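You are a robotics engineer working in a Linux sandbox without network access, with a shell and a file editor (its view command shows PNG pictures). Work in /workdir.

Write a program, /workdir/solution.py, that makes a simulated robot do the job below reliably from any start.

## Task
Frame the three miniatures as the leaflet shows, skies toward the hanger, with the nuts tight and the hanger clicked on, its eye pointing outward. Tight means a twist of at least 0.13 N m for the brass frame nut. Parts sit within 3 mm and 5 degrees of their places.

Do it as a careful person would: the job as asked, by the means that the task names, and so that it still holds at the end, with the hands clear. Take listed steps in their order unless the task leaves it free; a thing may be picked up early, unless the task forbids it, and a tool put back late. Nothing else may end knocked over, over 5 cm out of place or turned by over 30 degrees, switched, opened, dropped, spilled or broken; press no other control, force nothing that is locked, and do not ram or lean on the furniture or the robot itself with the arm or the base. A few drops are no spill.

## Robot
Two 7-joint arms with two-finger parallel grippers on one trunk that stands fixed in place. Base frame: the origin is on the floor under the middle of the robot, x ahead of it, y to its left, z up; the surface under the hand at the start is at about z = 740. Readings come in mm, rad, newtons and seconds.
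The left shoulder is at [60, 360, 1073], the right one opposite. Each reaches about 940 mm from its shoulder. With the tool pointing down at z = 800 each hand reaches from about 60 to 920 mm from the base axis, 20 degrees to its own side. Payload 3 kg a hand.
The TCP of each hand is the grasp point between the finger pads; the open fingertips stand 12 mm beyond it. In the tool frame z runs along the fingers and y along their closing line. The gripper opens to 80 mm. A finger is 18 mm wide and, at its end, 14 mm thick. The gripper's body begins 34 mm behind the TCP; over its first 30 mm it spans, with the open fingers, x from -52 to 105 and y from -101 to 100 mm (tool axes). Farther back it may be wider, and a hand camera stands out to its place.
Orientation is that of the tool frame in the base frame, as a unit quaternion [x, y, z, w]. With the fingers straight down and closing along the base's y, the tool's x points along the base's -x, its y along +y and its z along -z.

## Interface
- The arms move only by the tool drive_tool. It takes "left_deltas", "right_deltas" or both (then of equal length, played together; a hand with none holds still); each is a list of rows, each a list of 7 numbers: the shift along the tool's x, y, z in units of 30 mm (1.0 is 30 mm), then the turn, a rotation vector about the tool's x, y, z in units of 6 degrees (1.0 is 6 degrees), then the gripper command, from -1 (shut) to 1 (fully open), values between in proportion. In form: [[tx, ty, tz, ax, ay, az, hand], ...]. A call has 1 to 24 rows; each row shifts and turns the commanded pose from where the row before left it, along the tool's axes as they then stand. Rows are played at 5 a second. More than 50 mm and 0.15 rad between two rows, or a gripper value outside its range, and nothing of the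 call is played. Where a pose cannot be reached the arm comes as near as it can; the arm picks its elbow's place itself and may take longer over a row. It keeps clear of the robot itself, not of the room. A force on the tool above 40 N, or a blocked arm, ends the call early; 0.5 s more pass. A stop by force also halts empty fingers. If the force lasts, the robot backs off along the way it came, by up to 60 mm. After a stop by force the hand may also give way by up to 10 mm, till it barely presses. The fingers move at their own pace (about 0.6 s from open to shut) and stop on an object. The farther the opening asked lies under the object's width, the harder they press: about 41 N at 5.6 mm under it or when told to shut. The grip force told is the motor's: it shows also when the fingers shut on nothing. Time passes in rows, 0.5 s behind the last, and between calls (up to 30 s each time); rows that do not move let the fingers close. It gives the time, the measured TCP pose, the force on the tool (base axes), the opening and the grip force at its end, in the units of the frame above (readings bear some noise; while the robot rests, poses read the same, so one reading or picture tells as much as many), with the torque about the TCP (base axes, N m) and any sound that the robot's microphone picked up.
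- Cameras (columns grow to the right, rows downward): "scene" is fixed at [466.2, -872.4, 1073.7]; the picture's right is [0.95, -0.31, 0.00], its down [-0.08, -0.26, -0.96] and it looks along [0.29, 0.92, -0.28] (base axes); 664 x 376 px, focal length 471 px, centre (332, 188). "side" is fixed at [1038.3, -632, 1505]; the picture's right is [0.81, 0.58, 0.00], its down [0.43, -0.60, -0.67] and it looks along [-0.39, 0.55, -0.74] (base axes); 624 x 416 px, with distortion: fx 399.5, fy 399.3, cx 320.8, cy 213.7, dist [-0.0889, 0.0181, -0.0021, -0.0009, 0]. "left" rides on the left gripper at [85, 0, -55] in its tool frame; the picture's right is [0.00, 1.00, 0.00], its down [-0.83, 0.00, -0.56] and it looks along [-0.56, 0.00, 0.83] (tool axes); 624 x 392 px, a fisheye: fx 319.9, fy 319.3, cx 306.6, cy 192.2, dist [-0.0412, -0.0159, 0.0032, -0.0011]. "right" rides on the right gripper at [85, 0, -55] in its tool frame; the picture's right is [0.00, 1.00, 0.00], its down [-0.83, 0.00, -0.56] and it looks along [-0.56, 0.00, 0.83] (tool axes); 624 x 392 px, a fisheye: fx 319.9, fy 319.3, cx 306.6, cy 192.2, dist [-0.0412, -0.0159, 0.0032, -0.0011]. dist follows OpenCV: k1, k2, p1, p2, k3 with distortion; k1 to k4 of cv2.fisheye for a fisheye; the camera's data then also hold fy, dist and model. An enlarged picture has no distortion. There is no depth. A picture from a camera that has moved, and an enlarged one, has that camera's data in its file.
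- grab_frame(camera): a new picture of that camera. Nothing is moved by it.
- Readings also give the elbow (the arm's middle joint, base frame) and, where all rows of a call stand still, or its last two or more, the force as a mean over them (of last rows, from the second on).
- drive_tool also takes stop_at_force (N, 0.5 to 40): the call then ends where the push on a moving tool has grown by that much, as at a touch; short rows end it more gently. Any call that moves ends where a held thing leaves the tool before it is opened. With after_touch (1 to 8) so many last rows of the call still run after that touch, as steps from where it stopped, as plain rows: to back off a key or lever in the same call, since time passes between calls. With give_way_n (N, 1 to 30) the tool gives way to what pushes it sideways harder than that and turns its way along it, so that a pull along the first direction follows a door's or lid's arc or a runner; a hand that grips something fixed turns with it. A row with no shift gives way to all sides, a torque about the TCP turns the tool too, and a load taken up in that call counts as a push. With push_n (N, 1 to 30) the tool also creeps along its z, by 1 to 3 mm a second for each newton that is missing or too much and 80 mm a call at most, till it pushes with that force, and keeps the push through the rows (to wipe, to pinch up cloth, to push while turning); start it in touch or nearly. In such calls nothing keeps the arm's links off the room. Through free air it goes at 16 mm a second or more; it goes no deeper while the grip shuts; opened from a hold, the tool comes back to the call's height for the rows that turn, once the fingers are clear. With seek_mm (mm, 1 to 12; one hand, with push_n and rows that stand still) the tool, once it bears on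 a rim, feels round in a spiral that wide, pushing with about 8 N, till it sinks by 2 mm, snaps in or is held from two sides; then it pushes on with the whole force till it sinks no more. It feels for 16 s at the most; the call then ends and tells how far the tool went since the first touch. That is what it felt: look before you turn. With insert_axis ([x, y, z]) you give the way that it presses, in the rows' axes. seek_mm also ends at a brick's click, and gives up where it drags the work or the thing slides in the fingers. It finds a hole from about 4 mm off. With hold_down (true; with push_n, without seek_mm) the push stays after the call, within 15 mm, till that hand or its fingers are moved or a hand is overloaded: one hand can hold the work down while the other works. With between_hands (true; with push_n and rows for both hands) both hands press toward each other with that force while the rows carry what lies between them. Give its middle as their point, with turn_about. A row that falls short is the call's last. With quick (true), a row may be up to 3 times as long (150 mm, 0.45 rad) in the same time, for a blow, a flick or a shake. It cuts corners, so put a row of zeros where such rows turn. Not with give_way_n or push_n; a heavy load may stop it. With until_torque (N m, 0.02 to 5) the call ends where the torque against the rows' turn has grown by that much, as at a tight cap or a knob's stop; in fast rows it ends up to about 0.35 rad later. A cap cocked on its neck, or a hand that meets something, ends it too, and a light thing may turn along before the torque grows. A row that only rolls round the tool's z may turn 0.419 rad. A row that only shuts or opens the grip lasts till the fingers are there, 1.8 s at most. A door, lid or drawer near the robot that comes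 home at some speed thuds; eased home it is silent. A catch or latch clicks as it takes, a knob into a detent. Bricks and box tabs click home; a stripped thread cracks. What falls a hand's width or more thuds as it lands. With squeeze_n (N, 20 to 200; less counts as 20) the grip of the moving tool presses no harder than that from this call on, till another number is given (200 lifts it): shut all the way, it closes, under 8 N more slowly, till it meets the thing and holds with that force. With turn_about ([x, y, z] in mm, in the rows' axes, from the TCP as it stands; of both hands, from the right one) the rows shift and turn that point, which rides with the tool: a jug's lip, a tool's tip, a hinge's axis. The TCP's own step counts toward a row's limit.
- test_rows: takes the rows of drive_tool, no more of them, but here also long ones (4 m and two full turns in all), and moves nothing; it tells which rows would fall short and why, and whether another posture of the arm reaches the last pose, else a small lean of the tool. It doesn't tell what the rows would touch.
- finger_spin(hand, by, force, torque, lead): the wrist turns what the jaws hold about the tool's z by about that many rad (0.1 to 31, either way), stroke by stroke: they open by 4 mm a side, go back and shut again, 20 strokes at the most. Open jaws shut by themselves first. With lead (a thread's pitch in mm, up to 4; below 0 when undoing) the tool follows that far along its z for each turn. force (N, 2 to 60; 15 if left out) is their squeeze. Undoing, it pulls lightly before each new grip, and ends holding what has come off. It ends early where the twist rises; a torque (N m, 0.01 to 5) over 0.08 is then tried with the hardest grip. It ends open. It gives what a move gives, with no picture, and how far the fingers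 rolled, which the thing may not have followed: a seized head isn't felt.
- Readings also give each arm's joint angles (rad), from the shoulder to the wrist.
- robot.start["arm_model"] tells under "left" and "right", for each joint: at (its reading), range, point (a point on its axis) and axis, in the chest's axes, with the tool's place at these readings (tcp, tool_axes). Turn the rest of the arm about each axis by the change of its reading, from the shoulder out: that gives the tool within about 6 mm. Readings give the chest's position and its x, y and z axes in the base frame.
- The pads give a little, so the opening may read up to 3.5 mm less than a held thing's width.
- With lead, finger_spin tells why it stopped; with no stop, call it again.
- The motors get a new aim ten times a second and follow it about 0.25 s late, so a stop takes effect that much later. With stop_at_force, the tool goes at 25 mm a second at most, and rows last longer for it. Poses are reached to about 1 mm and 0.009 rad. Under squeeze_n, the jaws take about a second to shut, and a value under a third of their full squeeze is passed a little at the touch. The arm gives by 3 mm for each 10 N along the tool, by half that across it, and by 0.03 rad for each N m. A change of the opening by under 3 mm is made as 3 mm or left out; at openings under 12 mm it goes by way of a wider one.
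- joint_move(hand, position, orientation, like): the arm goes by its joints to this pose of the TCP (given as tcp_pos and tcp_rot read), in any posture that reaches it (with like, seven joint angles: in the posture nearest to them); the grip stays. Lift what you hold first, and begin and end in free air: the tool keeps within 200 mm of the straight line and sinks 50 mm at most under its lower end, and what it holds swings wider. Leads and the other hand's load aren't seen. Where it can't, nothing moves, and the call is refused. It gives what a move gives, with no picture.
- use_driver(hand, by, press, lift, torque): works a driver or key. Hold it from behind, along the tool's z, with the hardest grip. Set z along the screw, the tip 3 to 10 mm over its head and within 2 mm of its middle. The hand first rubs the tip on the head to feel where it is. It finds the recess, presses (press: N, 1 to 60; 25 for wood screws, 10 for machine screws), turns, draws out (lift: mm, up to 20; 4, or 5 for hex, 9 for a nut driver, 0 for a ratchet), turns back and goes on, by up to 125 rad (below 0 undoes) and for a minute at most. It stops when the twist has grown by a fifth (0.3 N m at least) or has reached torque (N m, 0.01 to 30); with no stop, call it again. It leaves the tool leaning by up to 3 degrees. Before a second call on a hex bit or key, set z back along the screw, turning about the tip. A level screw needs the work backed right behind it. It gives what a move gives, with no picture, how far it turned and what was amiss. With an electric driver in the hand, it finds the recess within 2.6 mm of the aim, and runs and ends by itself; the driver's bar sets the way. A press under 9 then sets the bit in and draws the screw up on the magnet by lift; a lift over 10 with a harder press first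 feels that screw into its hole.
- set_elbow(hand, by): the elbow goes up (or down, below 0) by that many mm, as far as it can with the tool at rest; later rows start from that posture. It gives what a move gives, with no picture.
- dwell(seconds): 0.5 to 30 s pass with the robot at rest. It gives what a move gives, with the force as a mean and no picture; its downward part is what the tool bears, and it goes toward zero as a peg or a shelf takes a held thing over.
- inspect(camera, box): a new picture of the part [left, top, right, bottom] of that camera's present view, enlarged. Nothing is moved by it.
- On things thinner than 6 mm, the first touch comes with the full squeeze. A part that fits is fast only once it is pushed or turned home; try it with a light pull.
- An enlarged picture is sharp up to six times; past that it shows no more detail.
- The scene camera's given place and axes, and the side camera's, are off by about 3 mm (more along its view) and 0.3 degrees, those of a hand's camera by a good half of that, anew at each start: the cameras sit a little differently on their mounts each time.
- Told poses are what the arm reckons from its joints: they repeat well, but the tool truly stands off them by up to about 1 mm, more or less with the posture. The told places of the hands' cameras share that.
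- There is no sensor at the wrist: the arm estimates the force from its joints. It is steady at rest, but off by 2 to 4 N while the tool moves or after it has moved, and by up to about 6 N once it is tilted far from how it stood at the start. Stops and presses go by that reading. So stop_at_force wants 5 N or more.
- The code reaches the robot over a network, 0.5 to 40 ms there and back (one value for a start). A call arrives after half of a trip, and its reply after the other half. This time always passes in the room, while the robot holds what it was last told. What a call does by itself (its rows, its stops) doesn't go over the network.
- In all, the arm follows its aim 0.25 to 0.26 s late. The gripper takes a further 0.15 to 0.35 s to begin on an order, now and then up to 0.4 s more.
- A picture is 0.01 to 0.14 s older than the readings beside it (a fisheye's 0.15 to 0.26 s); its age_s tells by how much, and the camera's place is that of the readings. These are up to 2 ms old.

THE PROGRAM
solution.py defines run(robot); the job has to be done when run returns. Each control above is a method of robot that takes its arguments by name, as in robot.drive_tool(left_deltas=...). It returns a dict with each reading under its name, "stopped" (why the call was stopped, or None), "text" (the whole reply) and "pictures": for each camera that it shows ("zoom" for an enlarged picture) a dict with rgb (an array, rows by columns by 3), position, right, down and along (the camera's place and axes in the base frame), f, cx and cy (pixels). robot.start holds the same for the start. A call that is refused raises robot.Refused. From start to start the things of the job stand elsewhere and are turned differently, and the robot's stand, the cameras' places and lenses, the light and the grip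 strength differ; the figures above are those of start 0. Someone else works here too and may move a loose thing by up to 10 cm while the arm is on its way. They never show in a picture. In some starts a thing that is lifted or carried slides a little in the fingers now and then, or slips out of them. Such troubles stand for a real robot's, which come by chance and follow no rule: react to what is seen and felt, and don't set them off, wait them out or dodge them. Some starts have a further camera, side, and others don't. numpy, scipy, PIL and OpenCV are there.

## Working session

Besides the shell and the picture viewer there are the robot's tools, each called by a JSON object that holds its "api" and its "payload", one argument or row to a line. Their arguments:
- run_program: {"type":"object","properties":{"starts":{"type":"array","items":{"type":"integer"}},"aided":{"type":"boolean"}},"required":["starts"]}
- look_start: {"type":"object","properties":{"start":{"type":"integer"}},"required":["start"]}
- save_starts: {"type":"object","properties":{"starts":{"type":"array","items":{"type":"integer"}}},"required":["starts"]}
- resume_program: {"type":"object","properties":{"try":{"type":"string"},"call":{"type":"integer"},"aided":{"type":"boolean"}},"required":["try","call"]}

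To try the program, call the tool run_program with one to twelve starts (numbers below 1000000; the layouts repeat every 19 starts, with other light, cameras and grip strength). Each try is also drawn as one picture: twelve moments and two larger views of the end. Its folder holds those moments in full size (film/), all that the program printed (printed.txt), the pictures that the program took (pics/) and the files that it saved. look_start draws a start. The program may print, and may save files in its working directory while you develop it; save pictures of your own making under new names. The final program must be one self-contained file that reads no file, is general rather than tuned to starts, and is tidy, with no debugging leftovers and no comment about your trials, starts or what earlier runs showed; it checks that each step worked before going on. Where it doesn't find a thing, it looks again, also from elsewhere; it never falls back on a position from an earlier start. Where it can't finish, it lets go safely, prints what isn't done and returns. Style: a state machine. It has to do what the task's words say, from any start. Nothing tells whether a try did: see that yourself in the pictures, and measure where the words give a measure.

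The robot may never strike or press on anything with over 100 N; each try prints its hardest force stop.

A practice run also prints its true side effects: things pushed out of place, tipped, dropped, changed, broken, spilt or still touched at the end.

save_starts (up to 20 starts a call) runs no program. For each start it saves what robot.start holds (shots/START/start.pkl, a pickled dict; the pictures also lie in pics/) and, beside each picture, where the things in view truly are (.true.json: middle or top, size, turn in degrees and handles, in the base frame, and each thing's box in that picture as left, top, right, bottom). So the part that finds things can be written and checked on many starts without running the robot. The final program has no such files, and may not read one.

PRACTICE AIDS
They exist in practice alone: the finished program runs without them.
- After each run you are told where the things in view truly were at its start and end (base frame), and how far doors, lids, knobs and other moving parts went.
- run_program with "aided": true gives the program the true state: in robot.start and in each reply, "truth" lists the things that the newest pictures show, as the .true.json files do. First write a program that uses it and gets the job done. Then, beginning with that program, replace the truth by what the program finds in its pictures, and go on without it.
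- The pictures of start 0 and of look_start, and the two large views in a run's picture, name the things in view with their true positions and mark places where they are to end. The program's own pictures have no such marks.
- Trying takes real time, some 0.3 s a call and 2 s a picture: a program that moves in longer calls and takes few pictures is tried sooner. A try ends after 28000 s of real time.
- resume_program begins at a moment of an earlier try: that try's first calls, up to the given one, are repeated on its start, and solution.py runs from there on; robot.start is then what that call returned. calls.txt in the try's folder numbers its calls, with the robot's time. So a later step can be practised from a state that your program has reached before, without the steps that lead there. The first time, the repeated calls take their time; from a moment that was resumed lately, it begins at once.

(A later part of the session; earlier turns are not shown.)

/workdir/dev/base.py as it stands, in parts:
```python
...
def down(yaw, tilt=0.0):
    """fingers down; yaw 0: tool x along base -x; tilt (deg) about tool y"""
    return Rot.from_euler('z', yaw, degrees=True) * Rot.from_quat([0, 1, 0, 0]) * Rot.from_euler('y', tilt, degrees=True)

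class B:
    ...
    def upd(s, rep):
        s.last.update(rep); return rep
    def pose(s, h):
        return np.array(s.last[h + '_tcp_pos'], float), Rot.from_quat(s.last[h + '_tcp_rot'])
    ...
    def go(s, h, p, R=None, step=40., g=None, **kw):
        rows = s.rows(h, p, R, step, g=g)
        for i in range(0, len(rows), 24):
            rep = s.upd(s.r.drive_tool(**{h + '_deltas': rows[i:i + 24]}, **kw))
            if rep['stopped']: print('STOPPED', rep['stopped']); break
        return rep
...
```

View /workdir/dev/v.png

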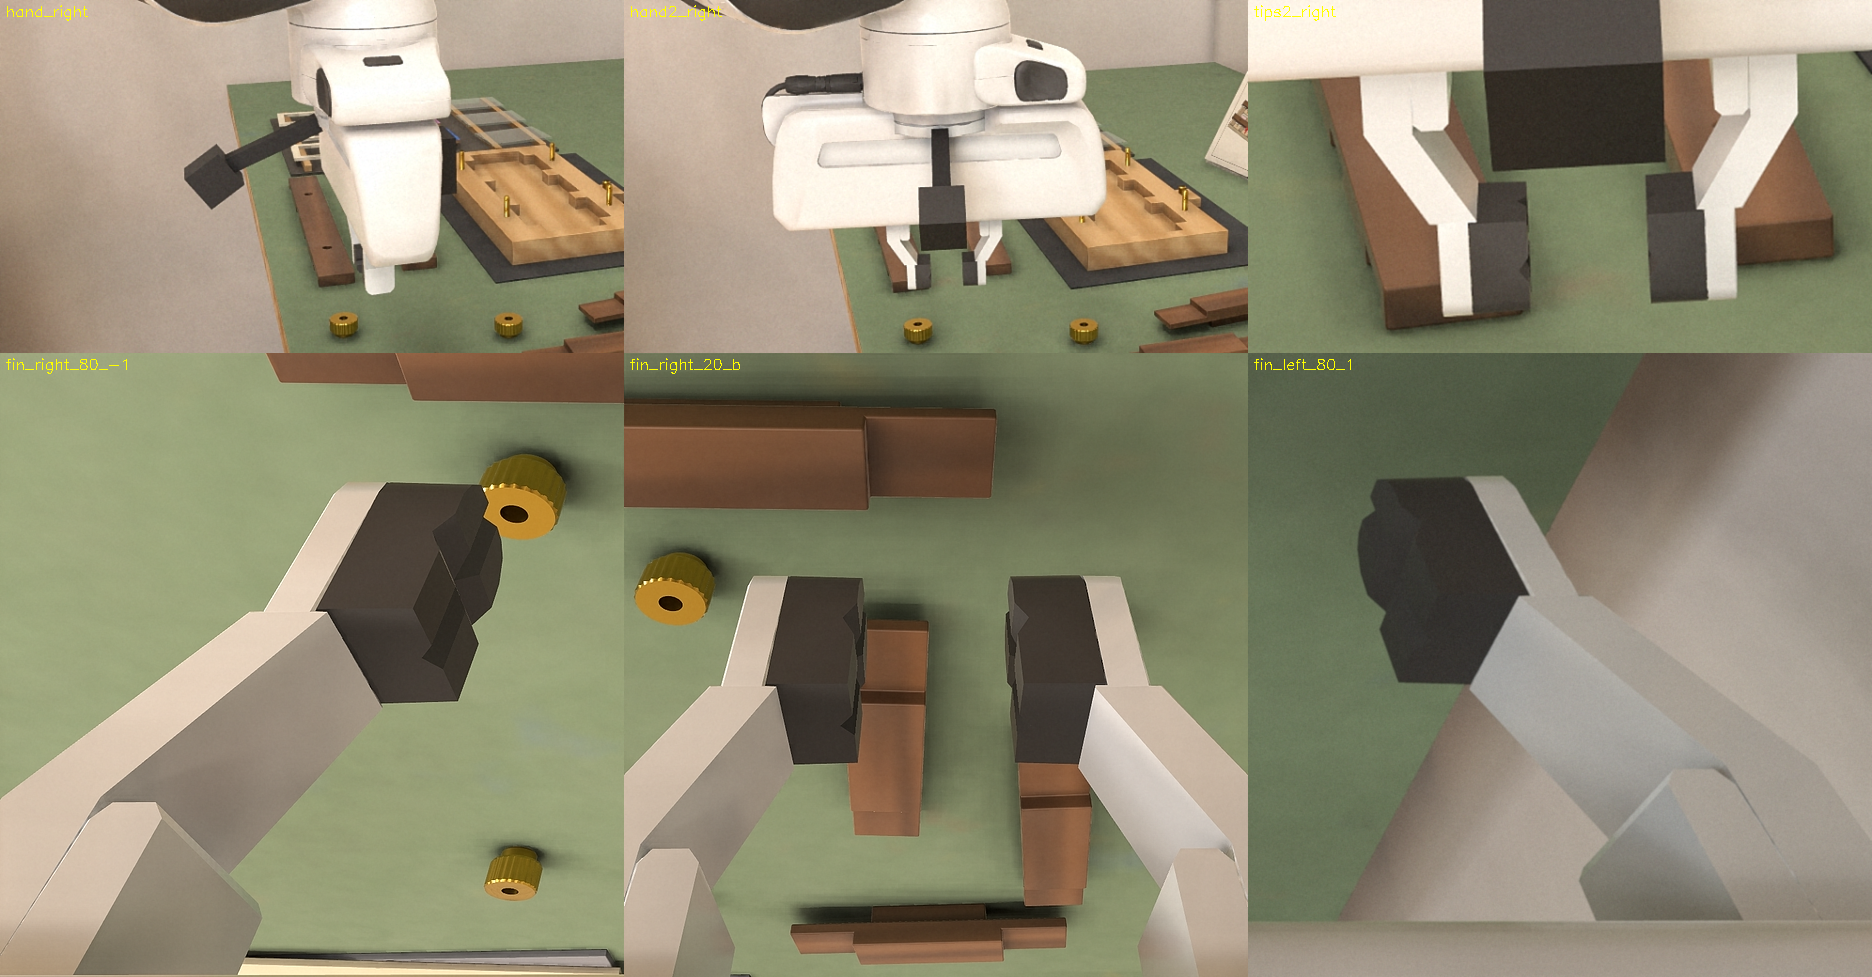

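```bash
cd /workdir && cat > dev/e4.py <<'E'
def run(robot):
    b = B(robot)
    np.set_printoptions(precision=2, suppress=True)
    rng=np.random.default_rng(0)
    b.go('right', [500, -400, 1000], down(0))
    h='left'
    aim=[np.array(robot.start['left_tcp_pos']), down(0)]
    def path(pts,**kw):
        rows=[]
        for p in pts:
            p=np.array(p,float)
            n=max(1,int(np.ceil(np.linalg.norm(p-aim[0])/40)))
            d=aim[1].inv().apply((p-aim[0])/n)/30
            rows+=[[*map(float,d),0,0,0,1]]*n
            aim[0]=p
        b.upd(robot.drive_tool(left_deltas=rows,**kw))
        P,R=b.pose(h)
        return np.r_[P-aim[0],np.degrees((R*aim[1].inv()).as_rotvec())]
    res={}
    def add(k,e): res.setdefault(k,[]).append(e)
    for i in range(14):
        T=np.array([760,40,830.])+rng.uniform(-40,40,3)*[1,1,0]
        z=np.array([0,0,1.])
        add('arrive',path([T+40*z]))
        add('rest',path([T+40*z]*2))
        add('down30',path([T+z*k for k in (30,20,14,10,10,10)]))
        for k in range(8): add(f'step1_{k}',path([T+z*(9-k)]))
        path([T+20*z+[5,5,0]])
        add('diag',path([T+np.array([5,5,20])*k for k in (.6,.3,.15,.07,0,0,0)]))
        add('spiral',path([T+r*np.array([np.cos(a),np.sin(a),0.5*np.cos(a*1.3)]) for r,a in zip(np.linspace(2,0,20),np.arange(20)*1.3)]+[T,T]))
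        add('spiral+2',path([T-z*k for k in (1,2)]))
        add('spiral+5',path([T-z*k for k in (3,4,5)]))
        add('hop',path([T+[0,3,5],T+[0,3,5],T,T,T]))
        add('hop2',path([T+[0,3,5],T+[0,3,5],T,T,T]))
        add('hop+2',path([T-z*k for k in (1,2)]))
    for k,v in res.items():
        v=np.array(v); print(k,'mean',v.mean(0),'sd',v.std(0))
    print('hop diff',(np.array(res['hop'])-res['hop2']).std(0))
    print('hop+2 diff',(np.array(res['hop+2'])-res['hop2']).std(0))
    pickle.dump(res,open('res.pkl','wb'))
E
cat dev/base.py dev/e4.py > solution.py
```

```text
(no output)
```

{"api": "run_program", "payload": {
  "starts": [19],
  "aided": true
}}

```text
start 19: the program ran to its end; ended at 327 s after 267 calls; force stops 0; side effects: none; picture: runs/005_start19/film.png
truly, at the start (base frame, mm): frame back middle [790.0, 0.0, 763.0], turned -90.0 degrees; pink dawn miniature middle [717.0, 325.0, 754.0], turned -89.0 degrees; cream spacer middle [602.0, 388.0, 754.0], turned -93.0 degrees; clear pane middle [827.0, 398.0, 753.0], turned -90.0 degrees; blue noon miniature middle [720.0, 241.0, 754.0], turned -87.0 degrees; cream spacer middle [603.0, 310.0, 754.0], turned -90.0 degrees; clear pane middle [829.0, 312.0, 753.0], turned -89.0 degrees; orange dusk miniature middle [715.0, 398.0, 754.0], turned -90.0 degrees; cream spacer middle [603.0, 228.0, 754.0], turned -92.0 degrees; clear pane middle [829.0, 220.0, 753.0], turned -83.0 degrees; short frame bar middle [792.0, -253.0, 748.0], turned -85.0 degrees; short frame bar middle [901.0, -304.0, 748.0], turned 5.0 degrees; short frame bar middle [725.0, -318.0, 748.0], turned -92.0 degrees; short frame bar middle [592.0, -352.0, 748.0], turned 179.0 degrees; long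 frame rail middle [562.0, 10.0, 745.0], turned -91.0 degrees; long frame rail middle [643.0, 20.0, 745.0], turned -95.0 degrees
truly, at the end (base frame, mm): frame back middle [790.0, 0.0, 763.0], turned -90.0 degrees; pink dawn miniature middle [717.0, 325.0, 754.0], turned -89.0 degrees; cream spacer middle [602.0, 388.0, 754.0], turned -93.0 degrees; clear pane middle [827.0, 398.0, 753.0], turned -90.0 degrees; blue noon miniature middle [720.0, 241.0, 754.0], turned -87.0 degrees; cream spacer middle [603.0, 310.0, 754.0], turned -90.0 degrees; clear pane middle [829.0, 312.0, 753.0], turned -89.0 degrees; orange dusk miniature middle [715.0, 398.0, 754.0], turned -90.0 degrees; cream spacer middle [603.0, 228.0, 754.0], turned -92.0 degrees; clear pane middle [829.0, 220.0, 753.0], turned -83.0 degrees; short frame bar middle [792.0, -253.0, 748.0], turned -85.0 degrees; short frame bar middle [901.0, -304.0, 748.0], turned 5.0 degrees; short frame bar middle [725.0, -318.0, 748.0], turned -92.0 degrees; short frame bar middle [592.0, -352.0, 748.0], turned 179.0 degrees; long frame rail middle [562.0, 10.0, 745.0], turned -91.0 degrees; long frame rail middle [643.0, 20.0, 745.0], turned -95.0 degrees
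arrive mean [-3.35 -0.97 12.45 -0.22 -0.15  0.04] sd [1.97 0.8  9.53 0.1  0.16 0.05]
rest mean [-3.4  -0.9  12.57 -0.2  -0.17  0.03] sd [1.93 0.88 9.45 0.06 0.11 0.05]
down30 mean [-3.29 -0.97 14.04 -0.2  -0.16  0.03] sd [1.78 0.9  9.05 0.06 0.1  0.05]
step1_0 mean [-3.3  -0.98 14.05 -0.2  -0.16  0.04] sd [1.78 0.91 9.05 0.05 0.1  0.05]
step1_1 mean [-3.32 -0.93 13.99 -0.2  -0.16  0.03] sd [1.8  0.95 9.03 0.06 0.1  0.05]
step1_2 mean [-3.32 -0.97 13.91 -0.2  -0.16  0.03] sd [1.74 0.88 9.04 0.05 0.1  0.05]
step1_3 mean [-3.31 -0.98 13.93 -0.2  -0.16  0.03] sd [1.72 0.9  9.18 0.06 0.1  0.05]
step1_4 mean [-3.31 -0.96 13.94 -0.2  -0.17  0.04] sd [1.76 0.94 9.16 0.06 0.11 0.05]
step1_5 mean [-3.4  -0.98 13.84 -0.2  -0.16  0.03] sd [1.77 0.93 9.19 0.06 0.1  0.05]
step1_6 mean [-3.37 -0.99 13.99 -0.2  -0.16  0.03] sd [1.75 0.9  8.92 0.06 0.1  0.05]
step1_7 mean [-3.25 -1.06 13.93 -0.2  -0.16  0.03] sd [1.88 0.9  8.93 0.06 0.1  0.05]
diag mean [-3.18 -1.04 14.09 -0.2  -0.16  0.02] sd [1.68 0.98 9.18 0.05 0.1  0.05]
spiral mean [-3.36 -1.34 14.   -0.2  -0.17  0.03] sd [1.64 0.98 9.11 0.06 0.11 0.05]
spiral+2 mean [-3.3  -1.39 14.14 -0.2  -0.16  0.03] sd [1.79 0.98 9.06 0.06 0.1  0.05]
spiral+5 mean [-3.35 -1.42 14.05 -0.2  -0.16  0.03] sd [1.79 0.98 9.04 0.06 0.1  0.05]
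hop mean [-3.38 -1.17 14.03 -0.2  -0.16  0.02] sd [1.73 0.91 8.97 0.05 0.1  0.05]
hop2 mean [-3.38 -1.25 14.04 -0.2  -0.16  0.03] sd [1.86 0.86 9.06 0.06 0.1  0.05]
hop+2 mean [-3.4  -1.27 13.95 -0.2  -0.16  0.03] sd [1.86 0.87 9.18 0.05 0.1  0.05]
hop diff [0.3  0.3  0.28 0.03 0.   0.03]
hop+2 diff [0.19 0.15 0.46 0.03 0.   0.  ]
```

```bash
cd /workdir/runs/005_start19; python3 - <<'E'
import pickle,numpy as np
np.set_printoptions(precision=2,suppress=True,linewidth=150)
r=pickle.load(open('res.pkl','rb'))
A=np.array([r[k] for k in r]).transpose(1,0,2)
print(A[0]); print(A[:,:,2].round(0)[:6])
B=A-np.median(A[:,3:],1,keepdims=True)
for i,k in enumerate(r): print(k,np.median(B[:,i],0),B[:,i].std(0))
E
head -20 calls.txt | tr '\n' ';'
```

```text
[[-0.06  0.02  0.1   0.    0.11  0.11]
 [-0.16  0.12 -0.2  -0.11  0.    0.11]
 [-0.26  0.12 -0.3  -0.11  0.    0.11]
 [-0.26  0.22 -0.4  -0.11  0.    0.11]
 [-0.36  0.42 -0.5  -0.11  0.    0.11]
 [-0.36  0.22 -0.4  -0.11  0.    0.11]
 [-0.56  0.12 -0.7  -0.11  0.    0.11]
 [-0.16  0.22 -0.5  -0.11  0.    0.11]
 [-0.26  0.32 -0.9  -0.11  0.    0.11]
 [-0.36  0.22  0.2  -0.11  0.    0.11]
 [-0.36  0.12  0.1  -0.11  0.    0.11]
 [-0.36  0.52 -0.1  -0.11  0.    0.11]
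 [-0.16  0.12 -0.4  -0.11  0.    0.11]
 [-0.06  0.12  0.4  -0.11  0.    0.11]
 [-0.06  0.12 -0.4  -0.11  0.    0.11]
 [-0.46 -0.18  0.   -0.11  0.    0.11]
 [-0.06  0.12 -0.3  -0.11  0.    0.11]
 [ 0.04  0.22 -0.4  -0.11  0.    0.11]]
[[ 0. -0. -0. -0. -0. -0. -1. -0. -1.  0.  0. -0. -0.  0. -0.  0. -0. -0.]
 [-1. -0. -0. -0. -0. -0. -0. -0. -0. -0. -0. -1. -1. -0. -0.  0. -0. -1.]
 [ 0.  0. -0. -0. -0. -0. -0. -1. -1. -1. -0. -0. -0. -1. -0. -0. -0. -0.]
 [-0. -0. -0. -0. -0. -1. -1. -1. -1.  0. -0. -1. -0. -0.  0. -0. -0. -1.]
 [-0.  0. 20. 20. 20. 19. 20. 20. 20. 20. 20. 20. 20. 20. 21. 20. 20. 20.]
 [19. 19. 20. 20. 20. 20. 19. 19. 19. 19. 19. 20. 20. 20. 20. 19. 19. 19.]]
arrive [ 0.05  0.15 -0.15  0.    0.    0.  ] [0.46 0.48 5.14 0.07 0.07 0.07]
rest [-0.    0.15  0.    0.    0.    0.  ] [0.44 0.24 5.05 0.   0.03 0.  ]
down30 [0.1 0.1 0.1 0.  0.  0. ] [0.12 0.18 0.22 0.   0.   0.  ]
step1_0 [0.05 0.1  0.1  0.   0.   0.  ] [0.18 0.13 0.23 0.03 0.   0.03]
step1_1 [0.   0.1  0.05 0.   0.   0.  ] [0.14 0.13 0.23 0.   0.   0.  ]
step1_2 [0.  0.1 0.  0.  0.  0. ] [0.11 0.11 0.21 0.03 0.   0.  ]
step1_3 [0.  0.1 0.  0.  0.  0. ] [0.16 0.16 0.19 0.   0.   0.  ]
step1_4 [ 0.    0.1  -0.05  0.    0.    0.  ] [0.15 0.1  0.19 0.   0.03 0.03]
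step1_5 [ 0.   0.1 -0.1  0.   0.   0. ] [0.1  0.11 0.22 0.   0.   0.  ]
step1_6 [ 0.    0.1  -0.05  0.    0.    0.  ] [0.13 0.1  0.33 0.   0.   0.  ]
step1_7 [0. 0. 0. 0. 0. 0.] [0.31 0.09 0.24 0.   0.   0.  ]
diag [0.15 0.05 0.05 0.   0.   0.  ] [0.31 0.38 0.33 0.03 0.   0.03]
spiral [-0.05 -0.35  0.    0.    0.    0.  ] [0.34 0.34 0.25 0.   0.03 0.  ]
spiral+2 [ 0.05 -0.4   0.25  0.    0.    0.  ] [0.26 0.28 0.38 0.   0.   0.  ]
spiral+5 [ 0.1  -0.45  0.05  0.    0.    0.  ] [0.35 0.29 0.44 0.   0.   0.  ]
hop [-0.05 -0.1   0.05  0.    0.    0.  ] [0.16 0.18 0.26 0.03 0.   0.03]
hop2 [ 0.05 -0.2   0.1   0.    0.    0.  ] [0.26 0.25 0.23 0.   0.   0.  ]
hop+2 [ 0.  -0.2 -0.1  0.   0.   0. ] [0.31 0.25 0.31 0.03 0.   0.  ]
1 1.8 s drive_tool;2 3.9 s drive_tool;3 4.9 s drive_tool;4 6.6 s drive_tool;5 7.3 s drive_tool;6 8.0 s drive_tool;7 8.7 s drive_tool;8 9.4 s drive_tool;9 10.1 s drive_tool;10 10.8 s drive_tool;11 11.6 s drive_tool;12 12.3 s drive_tool;13 13.0 s drive_tool;14 14.9 s drive_tool;15 19.8 s drive_tool;16 20.8 s drive_tool;17 21.9 s drive_tool;18 23.4 s drive_tool;19 24.9 s drive_tool;20 25.8 s drive_tool;
```

```bash
mkdir -p /workdir/src && cd /workdir
cat > src/a_geometry.py <<'E'
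import itertools
from dataclasses import dataclass, field

import cv2
import numpy as np
from scipy.spatial.transform import Rotation


# ------------------------------------------------------------------ geometry
# A pose is a 4 x 4 matrix. Lengths are in mm, angles in degrees.

def shift(x=0.0, y=0.0, z=0.0):
    pose = np.eye(4)
    pose[:3, 3] = x, y, z
    return pose


def turn(x=0.0, y=0.0, z=0.0):
    """The pose that turns by a rotation vector."""
    pose = np.eye(4)
    pose[:3, :3] = cv2.Rodrigues(np.radians([x, y, z]))[0]
    return pose


def lying(x, y, z, yaw):
    return shift(x, y, z) @ turn(z=yaw)


def inverse(pose):
    return np.linalg.inv(pose)


def moved(pose, points):
    return np.asarray(points, float) @ pose[:3, :3].T + pose[:3, 3]


def rotation_vector(pose):
    return Rotation.from_matrix(pose[:3, :3]).as_rotvec(degrees=True)


def yaw_of(pose):
    return float(np.degrees(np.arctan2(-pose[0, 1], pose[1, 1])))


def lean_of(pose):
    return float(np.degrees(np.arccos(min(1.0, abs(pose[2, 2])))))


def levelled(pose):
    return lying(*pose[:3, 3], yaw_of(pose))


def wrapped(angle, period=360.0):
    return (angle + period / 2) % period - period / 2


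def apart(a, b):
    """How far two poses are apart when seen from above."""
    return float(np.hypot(*(a[:2, 3] - b[:2, 3])))


def box(x, y, z):
    """A box as its two corners; each side is a (low, high) pair or a size about zero."""
    return np.array([s if isinstance(s, tuple) else (-s / 2, s / 2) for s in (x, y, z)], float).T


def corners(solid):
    return np.array(list(itertools.product(*solid.T)))


def outline(points, z):
    """The edges of a closed level polygon."""
    ring = np.array([(x, y, z) for x, y in points], float)
    return list(zip(ring, np.roll(ring, -1, axis=0)))


def rectangle(length, width, z):
    x, y = length / 2, width / 2
    return outline([(x, y), (-x, y), (-x, -y), (x, -y)], z)


def circle(x, y, z, diameter, sides=24):
    angles = np.arange(sides) * 2 * np.pi / sides
    radius = diameter / 2 / np.cos(np.pi / sides)
    return outline(zip(x + radius * np.cos(angles), y + radius * np.sin(angles)), z)


def hidden(points, eye, pose, solids, margin):
    """Which points the boxes at that pose, grown by the margin, hide from the eye."""
    back = inverse(pose)
    points, eye = moved(back, points), moved(back, eye)
    rays = eye - points + 1e-9
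    covered = np.zeros(len(points), bool)
    for low, high in solids:
        a, b = (low - margin - points) / rays, (high + margin - points) / rays
        enter, leave = np.minimum(a, b).max(axis=1), np.maximum(a, b).min(axis=1)
        covered |= (enter < leave) & (leave > 0) & (enter < 1)
    return covered


FINGERS_DOWN = turn(y=180)


def tool_pose(x, y, z, yaw=0.0, tilt=0.0):
    """Fingers down, closing along y at yaw 0; a positive tilt raises the camera's side."""
    return lying(x, y, z, yaw) @ FINGERS_DOWN @ turn(y=tilt)


E
cat > dev/lib0.py <<'E'
import pickle
SHOULDER = {'left': np.array([60., 360, 1073]), 'right': np.array([60., -360, 1073])}
def fish(ab, c):
    r = np.hypot(ab[..., 0], ab[..., 1]) + 1e-9; th = np.arctan(r); k = c['dist']
    s = th * (1 + k[0] * th**2 + k[1] * th**4 + k[2] * th**6 + k[3] * th**8) / r
    return ab * s[..., None] * [c['f'], c['fy']] + [c['cx'], c['cy']]
class Arm:
    def __init__(s, robot, h):
        s.r, s.h = robot, h; s.rep = robot.start; s.read(robot.start); s.aim = s.pose.copy(); s.g = 80.
        c = s.lens = robot.start['pictures'][h]
        C = np.eye(4); C[:3] = np.c_[c['right'], c['down'], c['along'], c['position']]
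        s.mount = inverse(s.pose) @ C
    def read(s, rep):
        s.rep = rep; P = shift(*rep[s.h + '_tcp_pos']); P[:3, :3] = Rotation.from_quat(rep[s.h + '_tcp_rot']).as_matrix(); s.pose = P
        s.gap = rep[s.h + '_finger_gap']; s.force = np.array(rep[s.h + '_ft_force'])
    def uyaw(s, P):
        d = P[:2, 3] - SHOULDER[s.h][:2]; mid = np.degrees(np.arctan2(d[1], d[0])) + (-45 if s.h == 'left' else 45)
        return mid + wrapped(yaw_of(P) - mid)
    def play(s, poses, **kw):
        for i in range(0, len(poses), 24):
            rows = []
            for P in poses[i:i + 24]:
                D = inverse(s.aim) @ P; s.aim = P
                rows.append([*map(float, D[:3, 3] / 30), *map(float, rotation_vector(D) / 6), s.g / 40 - 1])
            s.read(s.r.drive_tool(**{s.h + '_deltas': rows}, **kw))
            if s.rep['stopped'] or np.linalg.norm(s.pose[:3, 3] - s.aim[:3, 3]) > 4:
                s.aim = s.pose.copy(); return False
        return True
    def go(s, *goals, step=45., rest=0, **kw):
        poses = []; A = s.aim
        for G in goals:
            a, b = s.uyaw(A), s.uyaw(G); ra, rb = turn(z=-a) @ shift(*-A[:3, 3]) @ A, turn(z=-b) @ shift(*-G[:3, 3]) @ G
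            rv = rotation_vector(inverse(ra) @ rb); d = G[:3, 3] - A[:3, 3]
            n = int(np.ceil(max(1e-6, np.linalg.norm(d) / step, np.hypot(b - a, np.linalg.norm(rv)) / 8)))
            poses += [lying(*(A[:3, 3] + d * t), a + (b - a) * t) @ ra @ turn(*rv * t) for t in np.arange(1, n + 1) / n]; A = G
        ok = s.play(poses + [A] * rest, **kw)
        if not ok and 'stop_at_force' not in kw: print('SHORT', s.h, A[:3, 3], s.extra())
        return ok
    def extra(s):
        return ' | '.join(l for l in s.rep['text'].split('\n') if not l.startswith(('left_', 'right_', 'chest', 'time:', 'left joints', 'right joints')))
    def grip(s, g, n=1, **kw):
        s.g = g; return s.play([s.aim] * n, **kw)
    def save(s, name, pic, rep):
        d = dict(pic); d.update(tool=s.pose, gap=s.gap, truth=rep.get('truth'), mount=s.mount, hand=s.h)
        if name: pickle.dump(d, open(name + '.pkl', 'wb'))
        return d
    def shot(s, name):
        rep = s.r.grab_frame(camera=s.h); return s.save(name, rep['pictures'][s.h], rep)
    def zoom(s, name, pts):
        q = moved(inverse(s.pose @ s.mount), pts); ab = np.clip(q[:, :2] / np.maximum(q[:, 2:], 10), -1.2, 1.2)
        lo, hi = ab.min(0), ab.max(0)
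        uv = fish(np.array([[lo[0], lo[1]], [hi[0], lo[1]], [lo[0], hi[1]], [hi[0], hi[1]]]), s.lens)
        b = [max(uv[0, 0], uv[2, 0], 0), max(uv[0, 1], uv[1, 1], 0), min(uv[1, 0], uv[3, 0], 624), min(uv[2, 1], uv[3, 1], 392)]
        rep = s.r.inspect(camera=s.h, box=[int(round(v)) for v in b]); return s.save(name, rep['pictures']['zoom'], rep)
    def st(s, tag=''):
        print(tag, 't', s.rep['time'], np.round(s.pose[:3, 3], 1), 'yaw %.1f' % yaw_of(s.pose), 'F', s.force, 'T', s.rep[s.h + '_torque'], 'gap', s.gap, s.rep[s.h + '_gripper_force'], s.extra())
E
cat > dev/e5.py <<'E'
def run(robot):
    Lf, Rt = Arm(robot, 'left'), Arm(robot, 'right')
    T = robot.start['truth']; pickle.dump(T, open('truth.pkl', 'wb'))
    fr = [t for t in T if t['name'] == 'frame back'][0]
    F = lying(*fr['centre'][:2], 742, fr['yaw'] + 90) @ shift(-15)
    Lf.go(tool_pose(450, 480, 1080, 0, 15)); Rt.go(tool_pose(450, -330, 1080, 0, 15))
    for a, pts in ((Rt, [(450, -330), (680, -330), (680, -40), (450, -40)]), (Lf, [(450, 480), (680, 480), (680, 220), (450, 220)])):
        for i, (x, y) in enumerate(pts):
            a.go(tool_pose(x, y, 1080, 0, 15), rest=1); a.shot(f'sv_{a.h}{i}')
            if i == 0:
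                a.zoom(f'fin80_{a.h}', moved(a.pose, corners(box(20, 120, (-25, 14)))))
                a.grip(20, 3); a.zoom(f'fin20_{a.h}', moved(a.pose, corners(box(20, 64, (-25, 14))))); a.g = 80.
        sg = 1 if a is Lf else -1
        x, y = min(F[0, 3], 720), F[1, 3] + sg * 40
        if a is Rt: y = min(y, -360 + np.sqrt(770**2 - (x - 60)**2))
        for yaw in (60, -20, -100):
            a.go(tool_pose(x, y, 930, sg * yaw), rest=2); a.zoom(f'cal_{a.h}{yaw}', moved(F, corners(box(140, 280, (20, 22)))))
        for name in (['clear pane', 'cream spacer', 'pink dawn miniature'] if a is Lf else ['short frame bar', 'long frame rail']):
            t = min([t for t in T if t['name'] == name], key=lambda t: np.hypot(*(t['centre'][:2] - SHOULDER[a.h][:2])))
            yaw = wrapped(t['yaw'] + 90, 180)
            a.go(tool_pose(t['centre'][0] - 10, t['centre'][1], 900, yaw), tool_pose(t['centre'][0] - 10, t['centre'][1], 890 if 'rail' in name else 825, yaw), rest=2)
            a.zoom('cl_' + name.split()[-1], moved(lying(*t['centre'], t['yaw']), corners(box(t['size'][0] + 30, t['size'][1] + 30, 10))))
        a.go(shift(z=100) @ a.aim, tool_pose(450, sg * 520, 1000))
E
cat src/a_geometry.py dev/lib0.py dev/e5.py > solution.py
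```

```text
(no output)
```

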